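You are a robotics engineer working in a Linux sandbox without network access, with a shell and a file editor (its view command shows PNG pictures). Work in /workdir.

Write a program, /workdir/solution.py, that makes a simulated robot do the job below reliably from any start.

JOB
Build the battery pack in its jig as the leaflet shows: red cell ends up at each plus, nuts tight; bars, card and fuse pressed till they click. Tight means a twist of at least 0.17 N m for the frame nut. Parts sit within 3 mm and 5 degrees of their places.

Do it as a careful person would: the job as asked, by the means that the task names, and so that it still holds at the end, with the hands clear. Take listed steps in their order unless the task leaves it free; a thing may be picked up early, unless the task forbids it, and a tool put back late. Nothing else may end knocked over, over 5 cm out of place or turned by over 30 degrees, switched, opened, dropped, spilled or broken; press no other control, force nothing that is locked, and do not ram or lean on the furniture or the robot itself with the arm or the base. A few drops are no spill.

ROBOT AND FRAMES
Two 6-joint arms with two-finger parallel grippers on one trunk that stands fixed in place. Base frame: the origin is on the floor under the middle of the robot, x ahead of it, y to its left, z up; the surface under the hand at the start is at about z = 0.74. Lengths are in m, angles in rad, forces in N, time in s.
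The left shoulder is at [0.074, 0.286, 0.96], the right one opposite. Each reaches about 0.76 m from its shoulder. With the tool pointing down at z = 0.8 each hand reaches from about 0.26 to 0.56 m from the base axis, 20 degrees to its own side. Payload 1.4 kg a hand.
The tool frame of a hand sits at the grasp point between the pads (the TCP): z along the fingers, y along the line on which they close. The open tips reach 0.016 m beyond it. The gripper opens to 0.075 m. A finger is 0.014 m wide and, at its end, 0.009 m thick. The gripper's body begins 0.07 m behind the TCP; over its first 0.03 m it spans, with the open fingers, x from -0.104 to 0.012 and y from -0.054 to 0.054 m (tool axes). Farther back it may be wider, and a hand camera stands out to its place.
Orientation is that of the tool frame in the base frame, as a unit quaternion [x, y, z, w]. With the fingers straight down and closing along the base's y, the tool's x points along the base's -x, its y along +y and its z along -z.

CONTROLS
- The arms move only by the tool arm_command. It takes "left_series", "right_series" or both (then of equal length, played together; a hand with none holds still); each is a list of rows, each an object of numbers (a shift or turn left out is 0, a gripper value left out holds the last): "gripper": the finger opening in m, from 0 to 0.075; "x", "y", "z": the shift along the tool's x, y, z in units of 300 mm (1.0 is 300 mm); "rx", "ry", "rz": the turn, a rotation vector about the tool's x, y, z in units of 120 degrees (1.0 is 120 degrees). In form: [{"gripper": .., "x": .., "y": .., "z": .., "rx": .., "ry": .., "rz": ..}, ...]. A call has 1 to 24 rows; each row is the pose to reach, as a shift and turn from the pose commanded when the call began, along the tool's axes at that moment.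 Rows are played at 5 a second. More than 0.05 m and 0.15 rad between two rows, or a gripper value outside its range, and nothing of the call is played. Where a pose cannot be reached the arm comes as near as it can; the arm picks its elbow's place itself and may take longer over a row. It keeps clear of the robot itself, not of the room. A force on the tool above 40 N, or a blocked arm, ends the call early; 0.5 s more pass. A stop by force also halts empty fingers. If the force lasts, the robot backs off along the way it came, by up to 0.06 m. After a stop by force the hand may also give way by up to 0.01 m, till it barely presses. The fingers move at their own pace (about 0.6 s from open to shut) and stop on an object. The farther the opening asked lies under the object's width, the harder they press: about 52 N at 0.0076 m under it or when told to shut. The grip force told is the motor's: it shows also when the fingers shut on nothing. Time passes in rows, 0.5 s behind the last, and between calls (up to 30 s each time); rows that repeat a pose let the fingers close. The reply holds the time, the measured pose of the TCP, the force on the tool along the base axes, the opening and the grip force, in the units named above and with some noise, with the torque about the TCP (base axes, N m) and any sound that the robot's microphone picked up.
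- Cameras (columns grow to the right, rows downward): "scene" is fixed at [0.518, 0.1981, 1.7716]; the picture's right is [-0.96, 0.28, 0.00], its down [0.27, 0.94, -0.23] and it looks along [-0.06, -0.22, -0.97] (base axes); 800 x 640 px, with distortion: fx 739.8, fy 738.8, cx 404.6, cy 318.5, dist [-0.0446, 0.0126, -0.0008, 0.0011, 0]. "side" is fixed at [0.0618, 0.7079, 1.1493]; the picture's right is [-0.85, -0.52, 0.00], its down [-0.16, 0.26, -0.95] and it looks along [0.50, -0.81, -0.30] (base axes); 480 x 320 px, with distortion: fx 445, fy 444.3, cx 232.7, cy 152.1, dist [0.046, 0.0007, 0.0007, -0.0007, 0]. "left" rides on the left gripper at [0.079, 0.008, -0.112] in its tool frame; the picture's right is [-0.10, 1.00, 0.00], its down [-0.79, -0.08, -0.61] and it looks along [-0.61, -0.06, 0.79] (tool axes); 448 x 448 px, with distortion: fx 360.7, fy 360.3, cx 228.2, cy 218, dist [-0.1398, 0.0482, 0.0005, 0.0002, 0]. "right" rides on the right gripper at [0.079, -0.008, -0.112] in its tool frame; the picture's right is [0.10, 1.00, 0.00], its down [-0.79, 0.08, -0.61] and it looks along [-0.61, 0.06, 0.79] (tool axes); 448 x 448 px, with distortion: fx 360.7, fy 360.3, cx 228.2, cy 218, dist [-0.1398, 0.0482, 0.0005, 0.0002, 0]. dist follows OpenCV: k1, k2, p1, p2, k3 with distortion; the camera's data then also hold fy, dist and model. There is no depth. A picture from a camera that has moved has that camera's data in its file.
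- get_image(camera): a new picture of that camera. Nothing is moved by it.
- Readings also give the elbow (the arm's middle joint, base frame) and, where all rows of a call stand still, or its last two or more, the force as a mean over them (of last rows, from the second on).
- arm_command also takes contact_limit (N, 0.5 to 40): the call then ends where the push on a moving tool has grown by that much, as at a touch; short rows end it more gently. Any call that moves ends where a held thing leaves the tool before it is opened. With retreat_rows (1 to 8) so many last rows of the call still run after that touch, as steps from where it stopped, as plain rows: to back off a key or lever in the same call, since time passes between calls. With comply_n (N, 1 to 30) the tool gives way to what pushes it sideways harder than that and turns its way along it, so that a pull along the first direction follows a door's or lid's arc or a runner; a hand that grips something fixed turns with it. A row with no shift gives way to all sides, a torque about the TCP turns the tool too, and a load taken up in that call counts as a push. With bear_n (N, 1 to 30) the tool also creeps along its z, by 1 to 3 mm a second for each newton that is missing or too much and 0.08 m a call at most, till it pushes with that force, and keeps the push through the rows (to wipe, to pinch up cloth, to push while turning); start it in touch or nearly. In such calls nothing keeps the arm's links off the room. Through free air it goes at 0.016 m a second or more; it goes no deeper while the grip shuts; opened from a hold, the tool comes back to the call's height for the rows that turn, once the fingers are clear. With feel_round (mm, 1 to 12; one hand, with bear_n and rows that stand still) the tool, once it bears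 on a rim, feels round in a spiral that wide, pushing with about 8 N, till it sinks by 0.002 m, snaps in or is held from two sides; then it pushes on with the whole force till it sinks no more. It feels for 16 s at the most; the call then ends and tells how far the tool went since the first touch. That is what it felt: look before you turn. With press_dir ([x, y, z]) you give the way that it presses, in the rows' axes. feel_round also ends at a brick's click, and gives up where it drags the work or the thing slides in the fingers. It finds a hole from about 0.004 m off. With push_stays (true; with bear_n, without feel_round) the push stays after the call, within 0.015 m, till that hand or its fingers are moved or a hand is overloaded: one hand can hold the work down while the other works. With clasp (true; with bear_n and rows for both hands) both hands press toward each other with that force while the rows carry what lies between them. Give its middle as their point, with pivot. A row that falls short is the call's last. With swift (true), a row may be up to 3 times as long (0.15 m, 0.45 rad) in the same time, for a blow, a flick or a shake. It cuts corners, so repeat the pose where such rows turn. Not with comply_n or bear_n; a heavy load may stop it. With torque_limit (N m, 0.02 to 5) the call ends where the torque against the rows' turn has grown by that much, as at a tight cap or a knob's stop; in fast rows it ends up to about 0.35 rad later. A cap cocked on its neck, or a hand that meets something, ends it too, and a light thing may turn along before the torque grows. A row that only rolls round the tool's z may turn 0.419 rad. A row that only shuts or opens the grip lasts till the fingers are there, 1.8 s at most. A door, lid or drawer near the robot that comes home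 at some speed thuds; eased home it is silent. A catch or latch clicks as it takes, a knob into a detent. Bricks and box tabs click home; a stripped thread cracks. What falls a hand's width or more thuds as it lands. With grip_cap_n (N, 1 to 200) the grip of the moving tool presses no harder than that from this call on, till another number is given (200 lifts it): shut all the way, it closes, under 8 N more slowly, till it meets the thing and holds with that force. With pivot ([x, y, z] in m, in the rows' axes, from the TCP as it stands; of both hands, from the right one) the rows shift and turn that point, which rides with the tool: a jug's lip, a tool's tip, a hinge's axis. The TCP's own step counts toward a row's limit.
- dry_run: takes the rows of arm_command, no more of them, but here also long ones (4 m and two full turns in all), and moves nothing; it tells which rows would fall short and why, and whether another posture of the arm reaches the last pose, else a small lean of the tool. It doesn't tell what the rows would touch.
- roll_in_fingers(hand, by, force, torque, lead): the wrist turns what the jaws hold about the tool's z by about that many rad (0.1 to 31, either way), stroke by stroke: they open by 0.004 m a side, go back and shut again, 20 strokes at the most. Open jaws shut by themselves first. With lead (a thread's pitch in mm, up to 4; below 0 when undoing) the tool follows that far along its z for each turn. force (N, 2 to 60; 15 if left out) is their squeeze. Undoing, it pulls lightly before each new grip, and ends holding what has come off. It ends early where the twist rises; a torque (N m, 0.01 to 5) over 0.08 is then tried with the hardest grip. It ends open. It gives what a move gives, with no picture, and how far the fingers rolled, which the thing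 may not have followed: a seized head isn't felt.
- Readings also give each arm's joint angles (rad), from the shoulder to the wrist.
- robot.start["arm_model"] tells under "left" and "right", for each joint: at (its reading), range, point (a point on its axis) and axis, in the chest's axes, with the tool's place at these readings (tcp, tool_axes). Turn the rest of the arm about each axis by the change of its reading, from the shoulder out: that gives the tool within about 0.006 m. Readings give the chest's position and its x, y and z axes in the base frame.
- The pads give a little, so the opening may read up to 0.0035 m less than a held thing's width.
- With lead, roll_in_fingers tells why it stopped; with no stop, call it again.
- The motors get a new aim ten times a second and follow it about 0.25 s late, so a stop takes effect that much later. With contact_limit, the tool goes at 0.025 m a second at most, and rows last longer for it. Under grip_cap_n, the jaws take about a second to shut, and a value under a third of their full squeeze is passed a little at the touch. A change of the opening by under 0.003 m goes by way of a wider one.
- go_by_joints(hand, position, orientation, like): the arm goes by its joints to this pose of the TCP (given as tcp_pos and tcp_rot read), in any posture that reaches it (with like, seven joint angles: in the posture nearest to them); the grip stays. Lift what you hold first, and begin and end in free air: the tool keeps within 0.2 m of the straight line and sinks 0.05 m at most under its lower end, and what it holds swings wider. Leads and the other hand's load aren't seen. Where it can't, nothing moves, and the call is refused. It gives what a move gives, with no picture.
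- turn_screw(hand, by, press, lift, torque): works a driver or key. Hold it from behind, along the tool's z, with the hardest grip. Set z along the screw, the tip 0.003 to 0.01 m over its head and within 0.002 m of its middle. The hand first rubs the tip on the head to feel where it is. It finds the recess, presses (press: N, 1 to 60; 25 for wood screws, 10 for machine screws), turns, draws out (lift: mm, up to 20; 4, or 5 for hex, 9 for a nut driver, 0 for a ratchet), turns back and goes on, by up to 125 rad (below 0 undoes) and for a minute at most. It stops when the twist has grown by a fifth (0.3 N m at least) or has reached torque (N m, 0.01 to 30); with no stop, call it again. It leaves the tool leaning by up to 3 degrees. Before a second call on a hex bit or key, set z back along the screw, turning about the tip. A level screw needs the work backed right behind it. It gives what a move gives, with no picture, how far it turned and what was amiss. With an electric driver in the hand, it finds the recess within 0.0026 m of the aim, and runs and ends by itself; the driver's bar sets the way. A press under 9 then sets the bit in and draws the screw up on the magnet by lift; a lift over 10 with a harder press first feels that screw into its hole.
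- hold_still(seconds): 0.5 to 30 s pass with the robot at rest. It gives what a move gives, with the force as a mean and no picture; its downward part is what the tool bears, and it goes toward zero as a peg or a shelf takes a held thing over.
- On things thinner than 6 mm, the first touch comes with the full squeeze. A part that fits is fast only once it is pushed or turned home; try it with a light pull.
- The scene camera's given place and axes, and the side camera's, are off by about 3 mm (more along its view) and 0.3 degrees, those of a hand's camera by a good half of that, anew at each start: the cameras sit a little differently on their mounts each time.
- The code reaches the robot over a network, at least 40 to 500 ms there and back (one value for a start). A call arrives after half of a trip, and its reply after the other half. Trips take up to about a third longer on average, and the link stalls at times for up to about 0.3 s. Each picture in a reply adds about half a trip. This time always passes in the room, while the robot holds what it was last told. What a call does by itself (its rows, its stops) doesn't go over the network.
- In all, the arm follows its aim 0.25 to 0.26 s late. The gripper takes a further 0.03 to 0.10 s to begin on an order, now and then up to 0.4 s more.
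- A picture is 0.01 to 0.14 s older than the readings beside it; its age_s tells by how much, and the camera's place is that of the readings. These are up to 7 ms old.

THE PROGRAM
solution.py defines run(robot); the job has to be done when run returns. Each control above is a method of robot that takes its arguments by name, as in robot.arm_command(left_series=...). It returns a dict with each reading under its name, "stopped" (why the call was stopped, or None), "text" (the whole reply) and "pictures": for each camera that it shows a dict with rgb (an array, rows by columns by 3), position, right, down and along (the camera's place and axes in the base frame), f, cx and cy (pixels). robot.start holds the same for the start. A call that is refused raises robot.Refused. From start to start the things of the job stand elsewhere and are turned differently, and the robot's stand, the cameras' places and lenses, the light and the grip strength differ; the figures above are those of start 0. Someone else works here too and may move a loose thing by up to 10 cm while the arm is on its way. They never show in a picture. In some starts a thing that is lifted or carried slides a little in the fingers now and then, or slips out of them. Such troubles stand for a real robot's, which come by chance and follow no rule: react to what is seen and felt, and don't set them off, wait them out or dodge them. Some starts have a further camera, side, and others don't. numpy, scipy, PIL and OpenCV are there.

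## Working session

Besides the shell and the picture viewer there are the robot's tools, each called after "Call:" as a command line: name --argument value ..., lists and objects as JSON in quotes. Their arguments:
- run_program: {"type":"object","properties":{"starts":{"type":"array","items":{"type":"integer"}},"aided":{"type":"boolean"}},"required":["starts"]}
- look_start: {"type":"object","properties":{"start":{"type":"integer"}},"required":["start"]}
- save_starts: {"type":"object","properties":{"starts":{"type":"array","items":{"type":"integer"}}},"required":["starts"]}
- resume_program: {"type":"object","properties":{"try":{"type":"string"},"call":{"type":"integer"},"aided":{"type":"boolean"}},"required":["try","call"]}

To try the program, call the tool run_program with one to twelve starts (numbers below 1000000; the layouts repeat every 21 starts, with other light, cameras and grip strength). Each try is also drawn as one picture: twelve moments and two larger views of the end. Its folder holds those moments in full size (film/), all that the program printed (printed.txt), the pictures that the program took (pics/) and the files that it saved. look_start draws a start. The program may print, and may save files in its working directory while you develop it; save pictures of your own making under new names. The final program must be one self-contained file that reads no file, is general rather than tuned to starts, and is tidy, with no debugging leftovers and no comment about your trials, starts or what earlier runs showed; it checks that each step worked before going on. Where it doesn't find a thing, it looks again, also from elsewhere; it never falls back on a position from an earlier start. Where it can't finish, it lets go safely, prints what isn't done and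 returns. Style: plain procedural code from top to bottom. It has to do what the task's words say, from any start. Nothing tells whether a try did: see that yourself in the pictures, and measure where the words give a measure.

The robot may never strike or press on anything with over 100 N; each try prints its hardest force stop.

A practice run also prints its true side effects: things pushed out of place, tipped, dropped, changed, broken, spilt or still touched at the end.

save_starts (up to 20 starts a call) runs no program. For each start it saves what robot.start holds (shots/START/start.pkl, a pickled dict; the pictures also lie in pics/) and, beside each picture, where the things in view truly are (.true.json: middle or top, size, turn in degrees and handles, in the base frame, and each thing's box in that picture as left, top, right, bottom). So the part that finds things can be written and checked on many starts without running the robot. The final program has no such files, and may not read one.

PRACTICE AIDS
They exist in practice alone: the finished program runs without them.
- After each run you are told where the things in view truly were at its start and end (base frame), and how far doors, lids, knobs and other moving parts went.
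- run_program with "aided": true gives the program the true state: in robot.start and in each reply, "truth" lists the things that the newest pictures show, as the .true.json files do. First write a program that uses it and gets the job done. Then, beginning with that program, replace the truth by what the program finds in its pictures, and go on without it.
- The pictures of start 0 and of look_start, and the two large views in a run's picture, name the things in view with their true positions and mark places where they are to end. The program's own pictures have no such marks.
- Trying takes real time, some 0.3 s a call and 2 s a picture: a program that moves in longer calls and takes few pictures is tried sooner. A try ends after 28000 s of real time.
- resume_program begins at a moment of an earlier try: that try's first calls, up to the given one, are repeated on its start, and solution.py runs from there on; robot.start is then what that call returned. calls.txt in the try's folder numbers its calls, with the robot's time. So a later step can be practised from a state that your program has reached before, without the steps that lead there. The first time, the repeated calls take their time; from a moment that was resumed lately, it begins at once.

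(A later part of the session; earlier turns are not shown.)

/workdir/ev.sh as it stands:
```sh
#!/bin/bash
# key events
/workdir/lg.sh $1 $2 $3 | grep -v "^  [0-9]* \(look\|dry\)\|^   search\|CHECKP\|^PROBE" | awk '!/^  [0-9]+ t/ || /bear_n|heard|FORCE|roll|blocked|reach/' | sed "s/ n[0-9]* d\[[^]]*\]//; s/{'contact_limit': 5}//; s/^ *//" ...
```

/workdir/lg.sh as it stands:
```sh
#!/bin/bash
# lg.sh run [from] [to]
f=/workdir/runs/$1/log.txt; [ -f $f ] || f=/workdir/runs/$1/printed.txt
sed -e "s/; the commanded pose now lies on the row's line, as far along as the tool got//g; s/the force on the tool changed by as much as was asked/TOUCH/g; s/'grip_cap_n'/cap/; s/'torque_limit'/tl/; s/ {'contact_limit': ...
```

```bash
cd /workdir && grep -a -l "crack" runs/*/log.txt runs/*/printed.txt 2>/dev/null | head; grep -a -h "crack" runs/*/log.txt runs/*/printed.txt 2>/dev/null | cut -c1-400 | head; grep -a -h "roll_\|roll " runs/*/log.txt runs/*/printed.txt 2>/dev/null | cut -c1-300 | head -20
```

```text
  443 t1298 roll l n0 d got[3.9 0.0 0.2] F[-0.2 -0.9 1.2] gap34.0 {'hand': 'left', 'by': 16, 'force': 15, 'torque': 0.28, 'lead': 1.1}  fingers rolled: 5.829 strokes: 7
  448 t1368 roll l n0 d got[2.7 3.4 4.1] F[-0.4 -0.1 0.0] gap36.6 {'hand': 'left', 'by': 16, 'force': 15, 'torque': 0.28, 'lead': 1.1}  fingers rolled: 6.615 strokes: 7
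  452 t1439 roll l n0 d got[2.0 1.1 1.6] F[-3.3 1.0 0.3] gap53.8 {'hand': 'left', 'by': 16, 'force': 15, 'torque': 0.28, 'lead': 1.1}  fingers rolled: 5.568 strokes: 6
  456 t1506 roll l n0 d got[1.7 2.3 2.7] F[-1.4 0.9 -0.8] gap34.7 {'hand': 'left', 'by': 16, 'force': 15, 'torque': 0.28, 'lead': 1.1}  fingers rolled: 6.109 strokes: 7
  461 t1581 roll l n0 d got[-1.0 -3.0 1.5] F[0.1 -1.7 -0.4] gap74.6 {'hand': 'left', 'by': 16, 'force': 15, 'torque': 0.28, 'lead': 1.1}  fingers rolled: 2.461 strokes: 4
  467 t1656 roll l n0 d got[1.6 2.7 -1.0] F[-2.2 2.1 0.0] gap34.9 {'hand': 'left', 'by': 16, 'force': 15, 'torque': 0.28, 'lead': 1.1}  fingers rolled: 7.505 strokes: 8
  470 t1716 roll l n0 d got[2.1 0.4 -1.5] F[0.8 -1.0 1.3] gap23.3 {'hand': 'left', 'by': 16, 'force': 15, 'torque': 0.28, 'lead': 1.1} the arm has no room for the strokes fingers rolled: 5.323 strokes: 7 stopped: the arm has no room for the strokes
  472 t1761 roll l n0 d got[-28.1 10.6 2.9] F[0.3 -0.4 -1.4] gap0.0 {'hand': 'left', 'by': 16, 'force': 15, 'torque': 0.28, 'lead': 1.1} the grip shut on nothing fingers rolled: 2.182 strokes: 2 stopped: the grip shut on nothing
  1638 t4629 roll r n0 d got[0.2 3.0 4.7] F[-0.1 -0.7 0.1] gap74.8 {'hand': 'right', 'by': 16, 'force': 15, 'torque': 0.28, 'lead': 1.1}  fingers rolled: 15.882 strokes: 6
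  1642 t4703 roll r n0 d got[-1.2 1.0 0.1] F[-3.9 -0.7 -0.6] gap54.6 {'hand': 'right', 'by': 16, 'force': 15, 'torque': 0.28, 'lead': 1.1}  fingers rolled: 9.425 strokes: 6
  1646 t4774 roll r n0 d got[0.0 0.0 1.3] F[1.5 0.5 -0.3] gap74.9 {'hand': 'right', 'by': 16, 'force': 15, 'torque': 0.28, 'lead': 1.1}  fingers rolled: 6.301 strokes: 4
  1648 t4845 roll r n0 d got[-4.4 -0.8 -0.7] F[-0.1 0.6 0.2] gap55.0 {'hand': 'right', 'by': 16, 'force': 15, 'torque': 0.28, 'lead': 1.1} the twist at the wrist rose to the torque asked for fingers rolled: 7.732 strokes: 5 stopped: the twist at the wrist rose to the torque asked for
  1651 t4894 roll r n0 d got[0.7 10.3 -2.7] F[2.3 0.3 3.2] gap21.9 {'hand': 'right', 'by': 16, 'force': 15, 'torque': 0.28, 'lead': 1.1} the arm has no room for the strokes fingers rolled: 4.154 strokes: 6 stopped: the arm has no room for the strokes
  1657 t4925 roll r n0 d got[-0.9 -5.1 2.0] F[-2.8 0.0 -0.1] gap22.6 {'hand': 'right', 'by': 16, 'force': 15, 'torque': 0.28, 'lead': 1.1} the arm has no room for the strokes fingers rolled: 0.052 strokes: 3 stopped: the arm has no room for the strokes
  1663 t4968 roll r n0 d got[-1.0 -0.4 -1.0] F[2.3 1.1 1.9] gap21.7 {'hand': 'right', 'by': 16, 'force': 15, 'torque': 0.28, 'lead': 1.1} the arm has no room for the strokes fingers rolled: 1.484 strokes: 4 stopped: the arm has no room for the strokes
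  1665 t5034 roll r n0 d got[-0.5 12.0 -1.8] F[-2.1 -0.8 0.1] gap54.2 {'hand': 'right', 'by': 16, 'force': 15, 'torque': 0.28, 'lead': 1.1}  fingers rolled: 3.334 strokes: 6
  358 t730 roll l n0 d got[-8.8 -0.8 -8.6] F[0.6 1.2 0.6] gap23.2 {'hand': 'left', 'by': 16, 'force': 15, 'torque': 0.28, 'lead': 1.1} the arm has no room for the strokes stops so far: 2, the hardest at 40 N fingers rolled: 5.358 strokes: 6 stopped: the arm has no room for the strokes
  364 t775 roll l n0 d got[-3.0 -2.5 -4.3] F[2.0 0.6 0.4] gap21.9 {'hand': 'left', 'by': 16, 'force': 15, 'torque': 0.28, 'lead': 1.1} the arm has no room for the strokes stops so far: 2, the hardest at 40 N fingers rolled: 2.845 strokes: 5 stopped: the arm has no room for the strokes
  370 t813 roll l n0 d got[-0.3 -0.4 -1.9] F[1.5 -1.1 0.9] gap21.7 {'hand': 'left', 'by': 16, 'force': 15, 'torque': 0.28, 'lead': 1.1} the arm has no room for the strokes stops so far: 2, the hardest at 40 N fingers rolled: 1.012 strokes: 4 stopped: the arm has no room for the strokes
  376 t842 roll l n0 d got[-11.9 -2.9 -5.4] F[-2.6 1.5 0.2] gap0.0 {'hand': 'left', 'by': 16, 'force': 15, 'torque': 0.28, 'lead': 1.1} the grip shut on nothing stops so far: 2, the hardest at 40 N fingers rolled: 0.593 strokes: 1 stopped: the grip shut on nothing
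```

```bash
cd /workdir && for f in runs/0{24,29,32}_start*/log.txt; do grep -a "torque_limit\|^SEAT nut" $f | sed -E 's/^ +([0-9]+) t([0-9]+) arm_ [lr] n([0-9]+) d\[[^]]*\] got\[[^]]*\] F(\[[^]]*\]) (Mz[-0-9.]+ G[0-9]+) gap([0-9.]+) \{.grip_cap_n.: ([0-9]+), .torque_limit.: [0-9.]+\}/\1 c\7 \5 g\6 \2/' | awk -v f=$(echo $f | cut -c6-17) 'BEGIN{s=""} { if ($2 ~ /^c/) { dt=$6-t; t=$6; if ($2!="c15") s=s sprintf("%s/%s%s ", substr($3,3), $4, (NF>6?"*":"")) } else {print f, s; s=""} }'; done | cut -c1-200
```

```text
024_start106 0.00/G35* 0.02/G34* -0.02/G34* -0.03/G32* 0.19/G32 0.21/G32 0.17/G32 0.15/G32 0.14/G34 0.09/G32 0.10/G33 0.08/G34 0.11/G33 -0.03/G34* -0.05/G34 -0.02/G34* 0.00/G31* 
024_start106 0.06/G8 -0.05/G0* -0.03/G0* 0.06/G32 0.03/G34 0.66/G59 0.02/G34* 
024_start107 0.05/G34 0.09/G34* 
024_start107 -0.03/G35* 
024_start109 0.01/G32* 
024_start109 0.15/G33* -0.05/G30* 0.00/G33* 
024_start112 0.07/G33 0.08/G34 0.08/G33 0.04/G34 0.03/G33 0.03/G34 0.03/G33 0.02/G34 0.03/G34 0.06/G34* 
024_start112 0.04/G34* 
024_start113 0.03/G32 0.09/G32 0.06/G30* 
024_start113 0.04/G32* 
024_start114 0.05/G30* 
024_start114 0.04/G31 0.06/G30* 
024_start117 0.07/G33 -0.02/G32 0.20/G32 -0.02/G30* 
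024_start117 0.03/G32* 
024_start120 0.02/G31* 
024_start120 0.06/G33 0.05/G34* 
024_start122 0.12/G31 0.06/G31* 
024_start122 0.14/G31 0.18/G33 0.03/G30* 
024_start124 0.04/G34 0.01/G36* 
024_start124 0.04/G31* 
029_start126 0.25/G29 0.18/G28 0.21/G27 0.15/G28 0.14/G27 0.08/G27 0.12/G28 0.06/G28 0.05/G28 -0.03/G29 0.00/G28 -0.03/G35* 
029_start126 -0.01/G35* 
029_start127 -0.05/G31* 
029_start127 0.02/G32* 
029_start128 0.04/G34* 
029_start128 0.13/G27 0.02/G28 -0.07/G33* 
029_start130 0.06/G33* 
029_start130 -0.01/G33* 
029_start131 0.00/G31* 
029_start131 0.06/G32* 
029_start134 0.06/G33 0.12/G32 0.07/G32* 
029_start134 0.01/G29* 
029_start135 0.06/G31* 
029_start135 0.20/G28 0.00/G30 -0.01/G32* 
029_start137 0.19/G35* -0.04/G34* 
029_start137 0.02/G33* 
029_start139 -0.06/G30* 
029_start139 0.10/G30 -0.01/G31* 
029_start140 0.22/G31 0.05/G28 -0.11/G27 0.02/G32* 
029_start140 0.06/G31 0.04/G31* 
032_start294 -0.06/G35* 
032_start294 -0.01/G35* 
032_start295 0.07/G31* 
032_start295 0.22/G32 -0.02/G33 -0.07/G33 -0.07/G34 -0.02/G35* 
032_start297 0.18/G33 0.01/G30 -0.07/G32 0.01/G33* 
032_start297 0.24/G33 0.18/G33 0.16/G32 0.14/G29 0.15/G32 0.05/G29 0.10/G29 0.05/G29 -0.02/G30 -0.05/G30 -0.01/G30 -0.08/G31 -0.07/G32 -0.01/G33* 
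032_start299 0.06/G30 -0.02/G31* 
032_start299 0.15/G33 0.02/G31* 
032_start300 -0.03/G32* 
032_start300 -0.05/G35* 
032_start301 0.21/G32 0.19/G35 0.12/G30 0.13/G30 0.14/G31 -0.07/G33* 
032_start301 -0.06/G31* 
032_start302 0.06/G33 0.09/G30* 
032_start302 0.02/G30* 
032_start303 0.00/G31* 
032_start303 0.00/G30* 
032_start304 0.19/G30 0.15/G32 0.09/G33 0.12/G29 -0.05/G32* 
032_start304 0.03/G32* 
032_start305 0.10/G31 -0.05/G33* 
032_start305 -0.02/G33* 
```

```bash
cd /workdir && n=$(grep -a -n "PICK.*blue bar" runs/032_start301/log.txt | head -1 | cut -d: -f1); W=170 ./ev.sh 032_start301 | awk '/PICK.*blue bar/{f=1} f' | head -90
```

```text
PICK w40 to node lean 0.00 blue bar right at[621.1 -219.5 740.1] cost 11.2 legs 2 pitch 30/30 pad[0.0 0 15.0]
PUT blue bar [380.0 -340.0 740.1]
lower blue bar [-0.6 -0.3 11.3] -> [-1.1 0.5 0.4][-0.2 -0.1 0.1]
PICK w16 to holder lean 0.00 blue bar right at[379.2 -340.5 740.0] cost 0.2 legs 1 pitch 10/10 pad[0.0 0 15.0]
AIM [0.0 0] 3.9
lower blue bar [0.0 -0.5 6.2] -> [0 0.4 0.8][0.3 0 -0.2]
in? True blue bar out 0.6 [0.6 0 0.4][0.4 0.2 -0.1]
671 t1202 r got[0.7 -0.1 -1.2] F[-2.8 1.3 9.1] gap14.3 {'bear_n': 20, 'feel_round': 3}   [0.0004, 0, -0.0003]
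bear_down blue bar [0.6 0 0.4] -> [0.9 0 -0.1][0.9 -0.1 -0.2]
in? True blue bar out 0.2 [0.7 0.5 0][0.4 0.5 -0.8]
THUMB blue bar right z [ 0. -0. -1.] x [-0.34  0.94 -0.  ]
688 t1230 r got[-1.6 0.3 -3.2] F[1.9 -5.0 25.3] gap0.0 {'bear_n': 25} 
TROUBLE the blue bar is not fast in its place
CLEAR HANDS
in? True blue bar out 0.6 [0.9 -0.2 -0.1][1.5 -1.3 -0.6]
THUMB blue bar right z [-0.  0. -1.] x [ 0.64 -0.77 -0.  ]
704 t1255 r got[-1.1 -1.4 -3.5] F[-3.8 2.7 24.4] gap0.0 {'bear_n': 25} 
TROUBLE the blue bar is not fast in its place
CLEAR HANDS
in? False blue bar out 3.3 [1.3 0.7 1.3][5.1 -2.3 -0.3]
PICK w16 to holder lean 0.00 blue bar right at[396.6 -100.7 824.1] cost 0.3 legs 1 pitch 15/10 pad[0.0 0 15.0]
TROUBLE the blue bar is stuck in the pack
CLEAR HANDS
in? False blue bar out 3.5 [0.5 1.0 1.9][4.3 -1.5 -1.0]
PICK w16 to holder lean 0.00 blue bar right at[395.8 -100.2 824.5] cost 0.7 legs 1 pitch 29/25 pad[0.0 0 15.0]
TROUBLE the blue bar is stuck in the pack
CLEAR HANDS
in? False blue bar out 5.1 [0.3 0.6 2.8][6.0 -1.8 -0.5]
PICK w16 to holder lean 0.00 blue bar right at[395.7 -100.5 825.1] cost 1.2 legs 1 pitch 1/-5 pad[0.0 0 15.0]
TROUBLE the blue bar is stuck in the pack
CLEAR HANDS
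in? False blue bar out 4.2 [0.6 0 1.1][8.8 -0.4 -0.8]
PICK w16 to holder lean 0.00 blue bar left at[396.0 -101.2 823.5] cost 1.6 legs 1 pitch 26/35 pad[0 0 15.0]
TROUBLE the blue bar is stuck in the pack
CLEAR HANDS
in? True blue bar out 2.5 [-0.5 0.8 1.2][3.4 0.4 -0.6]
THUMB blue bar right z [-0.  0. -1.] x [ 0.5  -0.87 -0.  ]
782 t1367 r got[-1.5 -2.0 -3.5] F[-1.4 2.2 24.7] gap0.0 {'bear_n': 25} 
TROUBLE the blue bar is not fast in its place
CLEAR HANDS
in? False blue bar out 5.3 [0.9 0.2 2.1][9.1 0.9 -0.3]
PICK w16 to holder lean 0.00 blue bar right at[396.0 -101.2 824.6] cost 5.0 legs 1 pitch 54/45 pad[0.0 0 15.0]
TROUBLE the blue bar is stuck in the pack
CLEAR HANDS
in? False blue bar out 3.5 [-0.3 0.3 0.6][8.6 0.1 0.1]
PICK w16 to holder lean 0.00 blue bar right at[395.0 -101.2 823.0] cost 3.0 legs 1 pitch -7/-15 pad[0.0 0 15.0]
813 t1406 r got[0.2 -0.2 1.8] F[-1.0 0.1 0.7] gap14.6 {'contact_limit': 3} TOUCH heard: pop TOUCH
AIM [0.0 0] 3.9
SLID blue bar 1.4
lower blue bar [0 0.3 6.7] -> [0.0 0.8 1.1][0.1 -0.2 0]
in? True blue bar out 1.5 [0.6 0.4 1.4][0.2 0 -0.1]
828 t1426 r got[-0.4 1.0 -2.3] F[2.5 3.8 4.9] gap14.6 {'bear_n': 20, 'feel_round': 3} SANK  [-0.0001, 0, -0.0009] heard: snap SANK
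bear_down blue bar [0.6 0.4 1.4] -> [0.7 1.3 -0.7][1.7 -0.7 0.1]
in? True blue bar out 2.5 [0.0 0 1.1][3.8 0.9 0]
THUMB blue bar right z [ 0. -0. -1.] x [-0.64  0.77 -0.  ]
842 t1450 r got[-1.9 0 -3.3] F[1.3 -4.7 24.6] gap0.2 {'bear_n': 25} 
TROUBLE the blue bar is not fast in its place
CLEAR HANDS
in? True blue bar out 2.0 [1.1 0.3 0.7][2.0 -4.6 -0.2]
THUMB blue bar right z [-0.  0. -1.] x [ 0.34 -0.94 -0.  ]
859 t1478 r got[-1.7 -1.9 -4.1] F[-2.4 3.7 26.0] gap0.2 {'bear_n': 25} 
TROUBLE the blue bar is not fast in its place
CLEAR HANDS
in? True blue bar out 0.8 [1.1 1.2 -0.3][2.0 -2.7 0.1]
THUMB blue bar right z [ 0. -0. -1.] x [-0.77  0.64 -0.  ]
873 t1501 r got[-2.3 -0.7 -4.0] F[2.2 -5.1 24.5] gap0.2 {'bear_n': 25} 
in? True blue bar out 1.4 [1.4 0.2 0][2.0 -4.8 0.1]
TROUBLE the blue bar is not fast in its place
CLEAR HANDS
THUMB blue bar right z [-0.  0. -1.] x [ 0.17 -0.98 -0.  ]
890 t1527 r got[-1.7 -2.1 -4.6] F[-1.0 4.6 25.7] gap0.2 {'bear_n': 25} 
TROUBLE the blue bar is not fast in its place
CLEAR HANDS
in? True blue bar out 0.4 [0.6 0.1 -0.9][3.0 -2.2 0.5]
PICK w16 to holder lean 0.00 blue bar right at[396.1 -101.9 821.8] cost 2.2 legs 1 pitch -7/-10 pad[0.0 0 15.0]
TROUBLE the blue bar is stuck in the pack
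CLEAR HANDS
in? True blue bar out 1.8 [-0.6 -0.1 -0.5][6.0 -1.3 -0.3]
THUMB blue bar right z [ 0. -0. -1.] x [-0.87  0.5  -0.  ]
923 t1572 r got[-2.6 -0.2 -4.2] F[2.3 -2.0 25.4] gap0.0 {'bear_n': 25} 
TROUBLE the blue bar is not fast in its place
CLEAR HANDS
in? True blue bar out 1.1 [1.4 0.2 -0.3][2.3 -4.3 0.8]
THUMB blue bar right z [ 0.15  0.09 -0.98] x [-0.85 -0.49 -0.17]
938 t1594 r got[-1.2 -0.6 -3.0] F[-0.1 -0.6 27.1] gap0.0 {'bear_n': 25} 
TROUBLE the blue bar is not fast in its place
CLEAR HANDS
Not done: blue bar, yellow bar, red bar, card, fuse
hold 144, plus 56, plus 35, plus 31, plus 47, minu 34, minu 32, minu 34, minu 32, fram 76, nut 351, nut 254 | NOT DONE: ['blue bar', 'yellow bar', 'red bar', 'card', 'fus
```

```bash
cd /workdir && W=230 ./lg.sh 032_start301 662 690; grep -a -h -o "heard: .*" runs/032_start*/log.txt | cut -c1-40 | awk '{print $1,$2,$3}' | sort | uniq -c | sort -rn | head -20
```

```text
  662 look r hand [1.3 -1.5 -0.3 -0.1 0.2 0.2] blue bar 0.82/0.82[-0.1 0.1 0 0.2 0.3 0.3] nut 0.88/0.94[0.4 0 -0.1 0 0 0]
  663 t1177 r n3 d[-0.3 1.5 -17.9] got[-2.3 2.1 -16.9] F[-0.2 -0.4 0.7] gap14.3  
  664 t1178 r n2 d[1.9 -0.8 -0.9] got[1.1 -0.8 -2.1] F[-1.4 -0.9 -0.2] gap14.3  
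  665 look r hand [0.1 0 0.8 -0.3 0.2 -0.1] blue bar 0.90/0.83[-0.1 -0.3 -0.1 0 0.1 0]
  666 t1180 r n2 d[1.0 -0.2 -0.5] got[2.4 2.1 1.0] F[-3.4 -1.0 0.5] gap14.3  
  667 t1181 r n2 d[-1.5 -2.3 -1.5] got[-1.7 -3.3 -2.2] F[1.2 2.0 0.7] gap14.3  
  668 t1182 r n2 d[0.2 1.0 0.7] got[0.3 0.5 0.5] F[-1.4 -1.7 -0.6] gap14.3  
  669 t1184 r n6 d[0 0 -6.8] got[-0.1 0.8 -5.4] F[1.0 0.4 3.4] gap14.3 
      lower blue bar [0.0 -0.5 6.2] -> [0 0.4 0.8][0.3 0 -0.2]
  670 look r hand [0.5 -0.6 0.4 -0.2 0.1 0] blue bar 0.88/0.83[0.0 -0.1 0 -0.1 0 0]
      in? True blue bar out 0.6 [0.6 0 0.4][0.4 0.2 -0.1]
  671 t1202 r n10 d[0 0 0] got[0.7 -0.1 -1.2] F[-2.8 1.3 9.1] gap14.3 {'bear_n': 20, 'feel_round': 3}   [0.0004, 0, -0.0003]
  672 t1203 r n2 d[-3.3 0 2.4] got[-0.3 0.1 0.4] F[-2.7 -0.2 5.0] gap14.3  
  673 t1204 r n2 d[-3.5 -1.9 1.2] got[-1.1 -0.1 0.3] F[2.4 2.3 5.2] gap14.3  
  674 t1205 r n2 d[6.9 2.9 1.8] got[0.9 0.3 0.3] F[0.1 1.6 1.1] gap14.3  
      bear_down blue bar [0.6 0 0.4] -> [0.9 0 -0.1][0.9 -0.1 -0.2]
  675 t1206 r n3 d[0 0 0] got[0.1 -0.1 0] F[-0.1 0.2 -0.2] gap21.5  
  676 t1208 r n3 d[0.0 0 25.1] got[0.6 0 22.2] F[0.3 0.1 -1.3] gap21.5  
  677 look r hand [0.1 0 0.7 -0.2 0.3 -0.1] blue bar 0.86/0.87[0.2 -0.5 0 0.5 -0.7 -0.6] nut 0.53/0.76[0.5 0.2 0.1 0 0 0]
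      in? True blue bar out 0.2 [0.7 0.5 0][0.4 0.5 -0.8]
THUMB blue bar right z [ 0. -0. -1.] x [-0.34  0.94 -0.  ]
  678 t1214 r n24 d[-3.7 4.4 29.0] got[-3.8 5.7 31.7] F[1.0 0.9 -0.5] gap0.0  
  679 look r hand [-0.2 -0.2 0.6 0.1 -0.1 0.1] blue bar 0.63/0.80[0.4 0.4 0.1 -0.3 0 0.6] nut 0.78/0.83[-0.1 -0.4 0.3 0 0 0]
  680 t1217 r n4 d[-0.9 -0.2 -22.3] got[-3.4 -1.9 -21.1] F[-0.5 -0.5 0.9] gap0.0  
  681 t1218 r n2 d[2.3 1.5 -1.3] got[2.1 1.3 -1.8] F[-3.5 -1.8 0] gap0.0  
  682 look r hand [-0.5 1.1 0.2 -0.3 -0.2 0.3] 
  683 t1220 r n3 d[-0.9 0.2 -16.4] got[0.2 -0.7 -15.6] F[-0.2 0.7 0.9] gap0.0  
  684 t1221 r n2 d[-1.1 0.5 -1.0] got[-2.0 -0.2 -2.3] F[1.4 1.0 0.7] gap0.0  
  685 t1222 r n2 d[1.0 0.7 1.3] got[0.7 0.8 0.9] F[-2.2 0.1 -1.0] gap0.0  
  686 t1224 r n7 d[0.0 0 -8.0] got[0.2 -0.2 -2.8] F[0.0 -0.5 1.3] gap0.0 TOUCH TOUCH
  687 t1225 r n5 d[0 0 -5.3] got[-0.1 0.1 0.1] F[-0.2 -0.4 0.9] gap0.0 {'contact_limit': 7} TOUCH TOUCH
  688 t1230 r n19 d[0.0 0 0] got[-1.6 0.3 -3.2] F[1.9 -5.0 25.3] gap0.0 {'bear_n': 25} 
  689 t1230 r n2 d[1.6 0.9 7.0] got[1.0 0.4 1.7] F[-0.9 -4.6 14.8] gap0.0  
  690 t1232 r n2 d[-2.6 -2.0 3.6] got[-0.1 -0.3 0.6] F[2.3 -1.6 9.3] gap0.0  
     35 heard: snap stopped
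      8 heard: snap 
      1 heard: pop stopped
```

```bash
cd /workdir && W=190 ./lg.sh 032_start298 | grep -v "^  [0-9]* t" | awk '/TROUBLE/{f++} f' | head -70; W=190 ./lg.sh 032_start298 | grep -B14 -m1 TROUBLE
```

```text
(no output)
```

```bash
cd /workdir && W=170 ./ev.sh 032_start302 | awk '/PICK.*fuse/{f=1} f' | head -100
```

```text
PICK w28 to card rack lean -0.17 fuse right at[384.0 -262.8 740.8] cost 34.1 legs 1 pitch -25/65 pad[7.6 0 22.0]
PUT fuse [449.1 -397.8 742.1]
AIM [-1.2 0] 12.2
lower fuse [-1.7 -0.2 14.1] -> [-0.6 -0.1 10.2][0.1 9.1 0.2]
in? False fuse out 11.8 [-0.4 0.4 11.3][0 8.9 0.5]
AIM [-2.4 0] 12.2
lower fuse [-3.2 -0.4 14.3] -> [-1.0 -0.8 10.6][-0.4 8.8 0]
in? False fuse out 11.8 [-0.8 -0.1 11.2][-0.2 8.8 0.3]
AIM [-0.2 0] 12.2
lower fuse [-0.3 -0.2 15.3] -> [1.0 -1.5 5.4][-0.4 8.7 -0.3]
in? True fuse out 6.7 [1.7 -0.9 6.1][-0.2 8.7 -0.1]
PICK w9 to holder lean -0.17 fuse right at[448.7 -398.3 742.6] cost 48.6 legs 1 pitch 5/5 pad[0.0 0 29.0]
AIM [0.0 0] 12.2
lower fuse [0.7 0.4 14.7] -> [0.6 -0.7 8.4][-0.4 -9.4 0.1]
in? True fuse out 9.4 [-0.9 -1.0 8.7][-0.6 -9.3 0]
in? True fuse out 4.1 [-1.8 -0.2 3.8][0.1 -3.6 0.7]
THUMB fuse left z [-0.17 -0.03 -0.98] x [ 0.97  0.17 -0.17]
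816 t1463 l got[-5.1 -0.2 -7.7] F[-5.1 1.7 25.7] gap0.2 {'bear_n': 25} 
TROUBLE the fuse is not fast in its place
CLEAR HANDS
in? True fuse out 6.1 [-2.1 -1.1 5.8][-0.1 -3.9 0.4]
THUMB fuse left z [ 0.17  0.   -0.98] x [0.98 0.   0.17]
834 t1488 l got[14.7 1.0 -9.0] F[-10.4 4.9 26.7] gap0.2 {'bear_n': 25} 
TROUBLE the fuse is not fast in its place
CLEAR HANDS
in? True fuse out 7.0 [-3.7 -1.0 6.6][-0.3 -5.1 1.1]
THUMB fuse left z [-0.16 -0.06 -0.98] x [ 0.93  0.34 -0.17]
851 t1511 l got[-2.2 0.6 -36.3] F[-4.3 1.9 25.7] gap0.2 {'bear_n': 25} 
in? False fuse out 7.0 [-3.7 -1.0 6.6][-0.4 -5.0 1.1]
TROUBLE the fuse is not fast in its place
CLEAR HANDS
in? True fuse out 7.0 [-3.7 -1.0 6.6][-0.4 -5.0 1.1]
THUMB fuse left z [-0. -0. -1.] x [ 0.98  0.17 -0.  ]
LOSE fuse [295.1 -65.6 760.8]
866 t1532 l got[-0.1 0.4 -25.1] F[-8.1 1.9 25.1] gap0.2 {'bear_n': 25} 
TROUBLE the fuse is not fast in its place
CLEAR HANDS
in? False fuse out -1.4 [-37.0 43.4 -4.4][-11.3 56.7 -7.8]
FETCH fuse 0.32
LOSE fuse [261.8 -22.0 750.5]
TROUBLE the fingers missed the fuse
CLEAR HANDS
in? False fuse out 5.3 [3.0 46.7 4.7][3.2 -89.9 3.3]
PICK w28 to node lean 0.00 fuse left at[301.9 -18.5 759.7] cost 48.2 legs 2 pitch 5/5 pad[5.2 0 26.0]
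LOSE fuse [301.9 -18.5 759.7]
TROUBLE the fingers missed the fuse
CLEAR HANDS
in? False fuse out -1.6 [45.7 -171.5 -1.9][68.0 -70.0 68.1]
PICK w28 to card rack lean 0.00 fuse right at[346.6 -236.5 752.9] cost 27.4 legs 1 pitch -35/55 pad[5.2 0 26.0]
983 t1860 r got[-3.9 -0.7 0.2] F[-1.1 -0.2 1.0] gap13.3  FORCE 40 N  FORCE 40 N
LOSE fuse [346.5 -228.9 753.0]
TROUBLE the fingers missed the fuse
CLEAR HANDS
in? False fuse out 5.4 [42.8 -175.6 5.0][68.4 -69.8 68.5]
PICK w28 to card rack lean 0.00 fuse right at[344.0 -241.1 760.0] cost 30.8 legs 1 pitch -35/55 pad[0.0 0 26.0]
TROUBLE the fuse is not where it was
CLEAR HANDS
in? False fuse out 5.4 [42.6 -164.9 5.0][70.2 -68.7 70.3]
PICK w28 to card rack lean -0.17 fuse right at[343.6 -230.5 760.0] cost 33.4 legs 1 pitch -20/70 pad[3.0 0 26.0]
LOSE fuse [345.0 -227.4 760.1]
TROUBLE the fingers missed the fuse
CLEAR HANDS
in? False fuse out 10.6 [107.5 -95.0 10.0][127.3 0.5 126.0]
PICK w28 to node lean 0.00 fuse right at[407.8 -159.9 765.2] cost 42.2 legs 2 pitch 4/5 pad[5.2 0 22.0]
LOSE fuse [407.8 -159.9 765.2]
TROUBLE the fuse is not where it was
CLEAR HANDS
in? False fuse out 5.3 [43.1 -175.6 4.9][68.3 -69.9 68.3]
PICK w28 to card rack lean 0.00 fuse right at[344.2 -241.2 760.1] cost 35.8 legs 1 pitch -35/55 pad[0.0 0 26.0]
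TROUBLE the fuse is not where it was
CLEAR HANDS
in? False fuse out 5.3 [42.9 -164.8 4.9][70.2 -68.7 70.2]
PICK w28 to card rack lean -0.17 fuse right at[344.0 -230.5 760.1] cost 38.4 legs 1 pitch -20/70 pad[3.0 0 26.0]
LOSE fuse [345.6 -226.8 760.1]
TROUBLE the fingers missed the fuse
CLEAR HANDS
TROUBLE no fuse is to be seen
CLEAR HANDS
in? False fuse out 5.2 [35.2 61.6 4.6][-68.5 -69.9 -68.5]
PICK w28 to holder lean -0.27 fuse left at[334.1 -4.1 759.9] cost 30.2 legs 1 pitch 60/-30 pad[7.6 0 26.0]
LOSE fuse [331.7 12.3 759.3]
TROUBLE the fingers missed the fuse
CLEAR HANDS
TROUBLE no fuse is to be seen
CLEAR HANDS
in? False fuse out -2.1 [-37.0 44.5 -5.3][82.3 16.6 149.9]
PICK w28 to node lean 0.00 fuse right at[262.0 -22.0 750.4] cost 54.2 legs 2 pitch -3/30 pad[7.6 0 26.0]
1214 t2426 r got[5.2 0.2 -10.7] F[-0.8 -2.0 0.9] gap38.0   right hand out of reach, approached as far as the arm can: row 2 (row 2: joint 6 at its 
1215 t2427 r got[-0.6 0.8 -2.3] F[-0.2 -0.3 0.9] gap38.0   right hand out of reach, approached as far as the arm can: row 1 (row 1: joint 6 at its e
1216 t2427 r got[0.3 0 -2.0] F[0.4 -0.5 0.2] gap38.0   right hand out of reach, approached as far as the arm can: row 1 (row 1: joint 6 at its end 
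1217 t2428 r got[-0.7 0.7 -1.2] F[-0.8 -3.1 1.5] gap38.0   right hand out of reach, approached as far as the arm can: row 1 (row 1: joint 6 at its 
TROUBLE the right hand is held up
CLEAR HANDS
Not done: fuse
hold 120, plus 39, plus 33, plus 34, plus 32, minu 34, minu 33, minu 29, minu 32, fram 38, nut 251, nut 225, blue 253, yell 40, red  53, card 75 | NOT DONE: ['fuse'] real
```

```bash
cd /workdir && W=190 ./lg.sh 032_start298 | grep -v "^  [0-9]* t" | awk '/SEAT minu/{f++} f>=2' | head -60 ; tail -3 runs/032_start298/log.txt | cut -c1-200
```

```text
  439 t745 arm_ r n20 d[-394.3 -450.3 141.6] got[-392.7 -451.6 143.2] F[-1.4 2.2 -2.0] gap25.3  
Not done: plus cell, minus cell, minus cell, minus cell, minus cell, frame, nut, nut, blue bar, yellow bar, red bar, card, fuse
hold 108, plus 43, plus 49, plus 47 | NOT DONE: ['plus cell', 'minus cell', 'minus cell', 'minus cell', 'minus cell', 'frame', 'nut', 'nut', 'blue bar', 'yellow bar', 'red bar', 'card', 'fuse'] real 1
```

```bash
cd /workdir && n=$(grep -a -A1 "PICK w9 to holder lean -0.17 fuse" runs/032_start302/log.txt | tail -1 | awk '{print $1}'); W=200 ./lg.sh 032_start302 $n 822
```

```text
  782 t1404 r n17 d[10.4 -0.5 20.2] got[11.0 -0.5 22.5] F[-0.1 0.1 1.4] gap22.7  
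  783 look r hand [-1.5 -0.6 0.5 -0.1 -0.1 0.1] fuse 0.98/0.72[-0.5 0 0 0.1 0.8 -0.2]
  784 t1406 r n4 d[0 1.6 -22.7] got[0.0 2.3 -22.2] F[0.3 -0.4 1.5] gap22.7  
  785 look r hand [-1.2 -0.7 0.7 0 0.1 0] 
  786 t1408 r n3 d[0.7 0.3 -19.8] got[1.9 0.4 -20.4] F[0.0 0.1 0.9] gap22.7  
  787 t1409 r n2 d[-1.2 -0.2 0.6] got[-1.5 0.5 -0.8] F[-1.9 -0.6 0.3] gap22.7  
  788 t1410 r n2 d[0.3 -0.7 1.4] got[0.2 0.1 0.9] F[2.4 -1.2 -0.4] gap22.7  
  789 t1411 r n2 d[0.1 -0.8 0.5] got[0.1 -1.0 0] F[2.6 -1.4 0.1] gap22.7  
  790 t1412 r n3 d[0 0 0] got[0.8 -0.3 1.1] F[-1.2 0.1 0.5] gap7.4  
  791 t1414 r n4 d[0.1 0.1 39.9] got[0.4 -1.5 38.9] F[2.6 -0.1 -1.3] gap7.4  
  792 t1420 r n24 d[-110.3 283.8 82.0] got[-112.5 283.8 81.6] F[2.2 1.6 0.6] gap7.4  
  793 t1423 r n12 d[-49.9 53.3 -80.1] got[-49.1 53.9 -78.6] F[-0.1 0.4 1.3] gap7.4  
    AIM [0.0 0] 12.2
  794 look r hand [-1.8 1.3 1.6 -0.3 -0.1 -0.1] red bar 0.73/0.75[-0.3 0.4 -0.3 0 0.1 0] fuse 0.75/0.79[0.1 0.4 0 0.7 -0.1 0]
  795 t1425 r n3 d[2.3 -2.8 -13.2] got[2.2 -3.4 -13.1] F[-0.9 -0.6 -0.3] gap7.4  
  796 look r hand [0.1 2.3 -1.2 -0.2 0.1 0] fuse 0.73/0.78[0.0 0 0 0 0 0]
  797 t1427 r n2 d[3.2 1.6 -3.5] got[4.4 0.1 -3.5] F[-0.7 -1.5 1.4] gap7.4  
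  798 t1428 r n2 d[-1.5 1.3 -0.1] got[-0.5 1.4 0.3] F[-0.4 -1.6 0.3] gap7.4  
  799 t1429 r n2 d[-0.9 -0.1 -0.4] got[-0.9 0.4 -0.4] F[0.0 -1.1 1.2] gap7.4  
  800 t1431 r n10 d[-0.1 0.1 -11.9] got[-0.2 -1.0 -6.2] F[1.0 0.8 1.5] gap7.4 TOUCH TOUCH
  801 t1432 r n5 d[0 0 -5.7] got[0.1 0 -0.1] F[1.5 1.9 0.6] gap7.4 TOUCH TOUCH
      lower fuse [0.7 0.4 14.7] -> [0.6 -0.7 8.4][-0.4 -9.4 0.1]
  802 look r hand [0.1 1.2 -0.6 0 0.2 0.1] fuse 0.87/0.70[-0.1 0 0 0 0.1 0]
      in? True fuse out 9.4 [-0.9 -1.0 8.7][-0.6 -9.3 0]
  803 t1435 r n3 d[0.0 0 0] got[0.5 -1.2 0.5] F[-0.5 -1.0 -0.2] gap14.7  
  804 t1436 r n3 d[0.2 -0.2 25.0] got[0.3 0.7 22.9] F[-0.1 0.2 -1.5] gap14.7  
  805 look r hand [-0.3 2.3 -0.1 -0.5 0 0.3] fuse 0.75/0.78[-1.8 -0.2 1.8 0.1 -3.6 0.7]
      in? True fuse out 4.1 [-1.8 -0.2 3.8][0.1 -3.6 0.7]
THUMB fuse left z [-0.17 -0.03 -0.98] x [ 0.97  0.17 -0.17]
  806 t1442 r n22 d[-90.1 -460.5 158.7] got[-87.4 -461.0 159.5] F[0.1 -0.2 -1.2] gap14.7  
  807 t1447 l n24 d[187.3 -450.0 -82.7] got[186.7 -448.5 -83.3] F[-4.2 2.3 0.7] gap0.2  
  808 t1450 l n9 d[-101.5 -140.5 -48.1] got[-102.8 -141.0 -46.3] F[-1.1 -0.5 0.1] gap0.2  
  809 look l hand [0.4 0.6 -2.1 -0.1 0.3 0.3] fuse 0.94/0.54[-0.2 -0.8 1.9 -0.1 -0.3 -0.2]
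  810 t1452 l n4 d[-0.2 -1.4 -20.8] got[0.6 -2.1 -22.1] F[-0.6 0.8 0.2] gap0.2  
  811 look l hand [0.2 -0.7 -0.8 -0.1 -0.4 0.1] 
  812 t1454 l n3 d[-1.1 -0.8 -15.7] got[-2.4 -2.4 -15.5] F[-0.9 -0.2 1.3] gap0.2  
  813 t1455 l n2 d[1.1 1.5 0.2] got[1.0 1.6 -0.4] F[-0.1 1.9 0.1] gap0.2  
  814 t1456 l n7 d[-0.1 -0.1 -8.0] got[-0.4 -0.3 -1.1] F[-0.6 -0.8 2.6] gap0.2 TOUCH TOUCH
  815 t1458 l n6 d[-0.1 -0.1 -6.9] got[-1.0 -0.2 -0.1] F[0.8 -2.5 2.7] gap0.2 TOUCH TOUCH
  816 t1463 l n19 d[0.0 0 0] got[-5.1 -0.2 -7.7] F[-5.1 1.7 25.7] gap0.2 {'bear_n': 25} 
  817 t1464 l n2 d[-3.3 0.1 8.1] got[0.4 -0.8 2.6] F[-4.0 3.0 13.5] gap0.2  
  818 t1465 l n2 d[-4.2 4.4 3.7] got[-0.4 0.7 1.1] F[0.5 -2.7 11.1] gap0.2  
  819 t1466 l n2 d[3.5 -7.2 4.7] got[1.2 -1.3 1.5] F[0.9 -1.3 6.3] gap0.2  
  820 t1467 l n2 d[2.8 -3.9 2.7] got[1.7 -0.6 1.2] F[-1.9 2.3 4.2] gap0.2  
  821 t1468 l n3 d[0.3 0.5 25.0] got[2.2 -2.8 21.1] F[0.7 0.4 -2.5] gap0.2  
  822 look l hand [0.8 -0.6 -1.0 -0.2 -0.5 0] 
TROUBLE the fuse is not fast in its place
CLEAR HANDS
```

```bash
cd /workdir && W=200 ./lg.sh 032_start298 | grep -v "^  [0-9]* t" | awk '/SEAT plus/{f++} f>=3' | head -50
```

```text
SEAT plus 47 real 540
   search minus cell 1.25 True [((1.29), '[392.7 -43.6 768.7]', (1.0)), ((1.21), '[554.8 -215.5 742.9]', (1.0))]
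FETCH plus cell 0.12
  127 look r hand [-0.4 -0.7 0.4 0.2 -0.1 0] 
  129 look r hand [0.6 -1.1 0.4 0.2 0 0.4] 
  134 look r hand [1.1 -0.1 0.7 0 0.1 0.1] plus cell 0.99/0.66[2.0 -2.2 0.9 -2.3 -2.0 0]
PUT plus cell [600.0 -100.0 738.9]
  136 look r hand [-0.5 -0.8 0.3 -0.2 -0.2 0] plus cell 0.97/0.64[0.1 -0.1 0 -0.1 0.1 0]
      lower plus cell [-1.1 0.5 10.8] -> [1.8 1.6 0][0.1 -0.3 -0.1]
  141 look r hand [1.9 -1.3 -0.1 0.3 0.2 0.2] plus cell 0.84/0.74[2.4 -0.6 0 0 0 0]
FETCH plus cell 0.12
  144 look r hand [-0.7 -1.2 0.6 0.2 0 0.2] plus cell 0.81/0.65[0.5 -0.1 0 0 0 0]
  146 look r hand [0.8 0.3 0.7 -0.1 0.1 0.1] plus cell 0.73/0.75[0.0 0.5 0 0 0 0]
  151 look r hand [1.4 -0.5 1.2 0 0.1 0.1] plus cell 0.97/0.78[0.4 4.7 0.9 4.7 -0.4 0]
PUT plus cell [600.0 -100.0 738.9]
  153 look r hand [0.1 1.1 0.2 -0.2 0 0] plus cell 0.97/0.66[-0.3 0.1 0 0 0.5 0]
      lower plus cell [-0.6 0.4 11.4] -> [1.3 -0.3 -0.2][-0.1 0.2 0.1]
  158 look r hand [1.0 0.2 0.9 0 0 0.1] plus cell 0.78/0.71[1.0 -0.6 0 0 0 0]
FETCH plus cell 0.12
  161 look r hand [-0.3 0.4 0.6 -0.1 -0.1 0] plus cell 0.90/0.60[0.6 0.1 0 0 0 0]
  163 look r hand [-0.6 0.2 0.9 0 -0.2 0.1] 
  170 look r hand [0.9 0.2 1.0 0 0.1 0.1] plus cell 0.92/0.60[0.2 4.9 1.9 5.1 -0.4 0]
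PUT plus cell [600.0 -100.0 739.0]
  172 look r hand [-0.8 -1.5 0.4 0 -0.1 0.1] plus cell 0.95/0.66[0.2 0 0.2 0 0.2 0]
      lower plus cell [0.2 -0.9 11.9] -> [1.3 -0.4 0.3][-0.2 -0.2 0.2]
  177 look r hand [1.2 -1.2 1.0 0.2 0 0.1] plus cell 0.74/0.72[1.2 -2.0 0 0 0 0]
FETCH plus cell 0.12
  180 look r hand [-0.9 -0.5 0.8 0.1 -0.3 0.2] 
  182 look r hand [0.9 0.4 0.6 -0.2 0.1 -0.1] 
  187 look r hand [1.6 0.6 1.0 -0.2 0.1 0] plus cell 0.92/0.79[3.1 3.8 0.2 4.0 -2.9 0]
PUT plus cell [600.0 -100.0 739.0]
  189 look r hand [0.0 1.0 0.6 -0.1 -0.1 0] plus cell 0.96/0.68[-0.2 0.3 0 0.3 0.4 0]
      lower plus cell [0.6 -0.8 11.4] -> [2.6 0.2 0.3][0 -0.7 0]
  194 look r hand [1.1 0.3 0.8 -0.1 0 0.2] plus cell 0.75/0.71[0.3 -1.8 0 0 0 0]
FETCH plus cell 0.12
  197 look r hand [-0.2 0.7 0.9 0 -0.1 0.1] 
  199 look r hand [-0.1 0.1 0.1 -0.1 -0.1 0] 
  203 look r hand [1.2 -0.3 1.4 -0.1 0 0] plus cell 0.97/0.64[3.5 3.9 1.3 4.1 -3.2 0]
PUT plus cell [600.0 -100.0 739.0]
  205 look r hand [-0.7 -1.7 0.2 0.1 -0.3 0.2] plus cell 0.94/0.68[-0.1 0 0 0.2 0.4 0]
      lower plus cell [-1.1 0.1 11.2] -> [1.1 2.0 -0.3][0.3 -0.5 0.1]
  210 look r hand [1.4 -1.1 0.7 -0.1 0.2 0] plus cell 0.70/0.72[0.8 -0.2 0 0 0 0]
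FETCH plus cell 0.12
  213 look r hand [-0.8 -0.5 0.8 0 -0.2 0.2] plus cell 0.76/0.63[0.6 -1.4 0 0 0 0]
  215 look r hand [0.3 -0.1 1.1 0 -0.1 0.1] 
  220 look r hand [1.9 1.1 0.7 -0.2 0.2 0] plus cell 0.93/0.78[3.4 1.6 0.3 1.7 -3.4 0]
PUT plus cell [600.0 -100.0 739.0]
  222 look r hand [-0.2 0.9 0.7 -0.1 -0.1 -0.1] plus cell 0.95/0.69[0.0 0.3 0 0.4 0.1 0]
      lower plus cell [-0.5 0.6 11.7] -> [1.4 1.2 0][0.0 -0.4 0]
  227 look r hand [1.2 -0.1 0.9 0 0 0.2] plus cell 0.79/0.71[-0.8 -0.9 0 0 0 0]
```

```bash
cd /workdir && W=170 ./ev.sh 032_start302 | awk '/PICK.*blue bar/{f=1} /PICK.*yellow/{f=0} f' | head -60; W=170 ./ev.sh 032_start303 | awk '/PICK.*red bar/{f=1} /PICK.*card/{f=0} f' | head -50
```

```text
PICK w16 to holder lean 0.00 blue bar right at[540.8 -129.2 736.5] cost 1.6 legs 1 pitch 20/20 pad[0.0 0 17.5]
AIM [0.0 0] 3.9
SLID blue bar 1.4
lower blue bar [-0.7 -0.5 6.4] -> [-0.3 0.9 5.2][0.3 -0.1 -0.3]
516 t948 r got[-0.1 -1.4 -0.8] F[-2.2 -0.2 8.2] gap14.6 {'bear_n': 8, 'feel_round': 4}   [0.0, -0.0002, 0]
bear_down blue bar [-0.3 0.9 5.2] -> [0.2 1.1 5.2][1.1 -1.2 -0.3]
in? False blue bar out 6.1 [-0.7 1.1 5.7][0.7 -1.1 -0.2]
AIM [0.0 0] 5.1
lower blue bar [0.3 0.1 7.5] -> [-0.5 0.1 6.0][0.1 0.1 0]
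528 t977 r got[-0.3 -0.6 -0.7] F[1.8 0.6 9.1] gap14.6 {'bear_n': 8, 'feel_round': 4}   [-0.0001, -0.0003, -0.0001]
bear_down blue bar [-0.5 0.1 6.0] -> [0.3 0.4 5.7][0.7 -1.3 -0.2]
in? False blue bar out 6.6 [-0.6 0.6 6.2][0.7 -1.2 -0.2]
AIM [-1.3 0] 5.6
lower blue bar [-0.8 -0.1 8.2] -> [-2.0 -0.4 5.9][-0.2 0.2 0.2]
539 t1005 r got[-0.2 -0.2 -0.9] F[-1.6 -1.7 8.4] gap14.6 {'bear_n': 8, 'feel_round': 4}   [0.0, -0.0003, 0]
bear_down blue bar [-2.0 -0.4 5.9] -> [-1.2 -0.2 6.0][0.5 -0.4 0]
in? False blue bar out 6.5 [-2.2 0.6 6.4][0.2 -0.4 0]
AIM [1.3 0] 5.6
lower blue bar [1.0 0.1 7.6] -> [1.4 -0.8 6.1][-0.1 -0.2 0]
553 t1036 r got[-0.7 0.4 -0.8] F[-1.9 -0.2 10.5] gap14.6 {'bear_n': 8, 'feel_round': 4}   [-0.0001, -0.0002, 0]
bear_down blue bar [1.4 -0.8 6.1] -> [1.5 0 5.9][0.7 -1.4 0.1]
in? False blue bar out 6.7 [0.8 0.4 6.3][0.7 -1.4 -0.1]
AIM [0.0 1.2] 5.7
lower blue bar [-0.3 1.1 8.5] -> [0.9 1.3 5.9][0.1 0.1 0]
565 t1064 r got[-0.7 0.1 -0.6] F[0.9 -2.0 9.3] gap14.6 {'bear_n': 8, 'feel_round': 4}   [0.0, -0.0003, 0.0001]
bear_down blue bar [0.9 1.3 5.9] -> [1.3 2.1 6.1][0.8 -0.9 -0.2]
in? False blue bar out 6.7 [-0.1 3.0 6.4][0.6 -0.8 -0.3]
AIM [0.0 -1.2] 5.7
lower blue bar [1.6 -0.1 8.2] -> [1.3 0 5.9][0 -0.2 0.4]
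582 t1098 r got[0.0 -1.4 -0.6] F[-1.7 0.3 11.1] gap14.6 {'bear_n': 8, 'feel_round': 4}   [-0.0001, -0.0002, 0]
bear_down blue bar [1.3 0 5.9] -> [1.9 0.1 6.0][1.0 -1.2 0.4]
in? False blue bar out 6.8 [0.6 1.2 6.4][0.8 -1.1 0.5]
TROUBLE the blue bar does not go into its place
CLEAR HANDS
PUT blue bar [400.0 -120.0 736.5]
lower blue bar [-1.0 -0.3 9.8] -> [0.7 0.2 1.7][0 -0.2 -0.3]
PICK w16 to holder lean 0.00 blue bar right at[400.0 -120.0 736.6] cost 0.1 legs 1 pitch 15/15 pad[0.0 0 15.0]
AIM [0.0 0] 3.9
lower blue bar [-0.1 0.2 5.7] -> [0.9 -0.7 1.3][-0.3 -0.4 0.4]
in? True blue bar out 1.9 [0.1 -0.1 1.6][-0.6 -0.4 0.5]
619 t1151 r got[1.1 -2.1 -1.6] F[-2.8 -0.3 2.5] gap14.7 {'bear_n': 20, 'feel_round': 3} SANK  [0.0, -0.0004, -0.0008] heard: snap SANK
bear_down blue bar [0.1 -0.1 1.6] -> [1.1 -1.3 0][-0.7 -0.9 0.5]
SEAT blue 253 real 2032
PICK w16 to holder lean 0.00 red bar left at[420.6 313.0 740.1] cost 0.1 legs 1 pitch 10/10 pad[0.0 0 15.0]
AIM [0.0 0] 3.9
SLID red bar 6.0
lower red bar [-0.3 0 6.3] -> [-0.5 -0.4 6.2][-0.1 -0.3 -0.4]
568 t1053 l got[0.0 1.8 -1.1] F[-0.2 -0.4 10.8] gap15.2 {'bear_n': 8, 'feel_round': 4}   [-0.0003, 0.0003, 0]
bear_down red bar [-0.5 -0.4 6.2] -> [-0.5 0.6 6.7][-0.4 -1.0 -0.3]
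in? False red bar out 7.0 [-1.0 0 6.7][-0.6 -0.9 0]
AIM [0.0 0] 6.0
lower red bar [0.3 0 8.8] -> [1.0 -0.7 6.5][0 -0.3 0]
584 t1087 l got[-1.2 -1.4 -0.7] F[-2.0 1.7 7.7] gap15.2 {'bear_n': 8, 'feel_round': 4}   [-0.0004, -0.0005, 0]
bear_down red bar [1.0 -0.7 6.5] -> [1.0 -0.7 7.1][0.8 -1.4 0.3]
in? False red bar out 7.3 [0.6 -0.6 6.9][0.6 -1.5 0.1]
AIM [-1.3 0] 6.3
SLID red bar 1.4
lower red bar [-1.4 -0.5 8.6] -> [-1.4 -0.9 8.4][-0.1 0.3 0.1]
595 t1115 l got[-1.5 -1.0 -0.8] F[-0.1 1.4 10.5] gap15.2 {'bear_n': 8, 'feel_round': 4}   [-0.0005, 0, 0.0001]
bear_down red bar [-1.4 -0.9 8.4] -> [-0.8 -1.9 9.1][-0.3 -1.0 -0.1]
in? False red bar out 8.6 [-1.3 -0.6 8.3][-0.4 -1.0 0.2]
AIM [1.3 0] 7.6
TROUBLE the left hand is held up
CLEAR HANDS
PUT red bar [460.0 160.0 740.3]
lower red bar [0.5 0.3 11.0] -> [0.1 0.9 3.7][0.2 -0.1 0.4]
PICK w16 to holder lean 0.00 red bar left at[461.6 160.8 740.5] cost 0.3 legs 1 pitch 5/5 pad[0.0 0 15.0]
AIM [0.0 0] 3.9
SLID red bar 1.4
lower red bar [-0.1 0.3 6.2] -> [0.1 0.5 2.0][-0.3 -0.3 -0.1]
in? True red bar out 2.5 [-0.2 0.5 2.0][-1.3 -0.3 0]
636 t1169 l got[0.9 0.2 -1.3] F[1.4 -4.5 4.0] gap14.6 {'bear_n': 20, 'feel_round': 3} SANK  [0.0005, -0.0003, -0.0007] heard: snap SANK
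bear_down red bar [-0.2 0.5 2.0] -> [0.9 0.8 1.3][0.1 -0.4 -0.1]
SEAT red  174 real 2026
```

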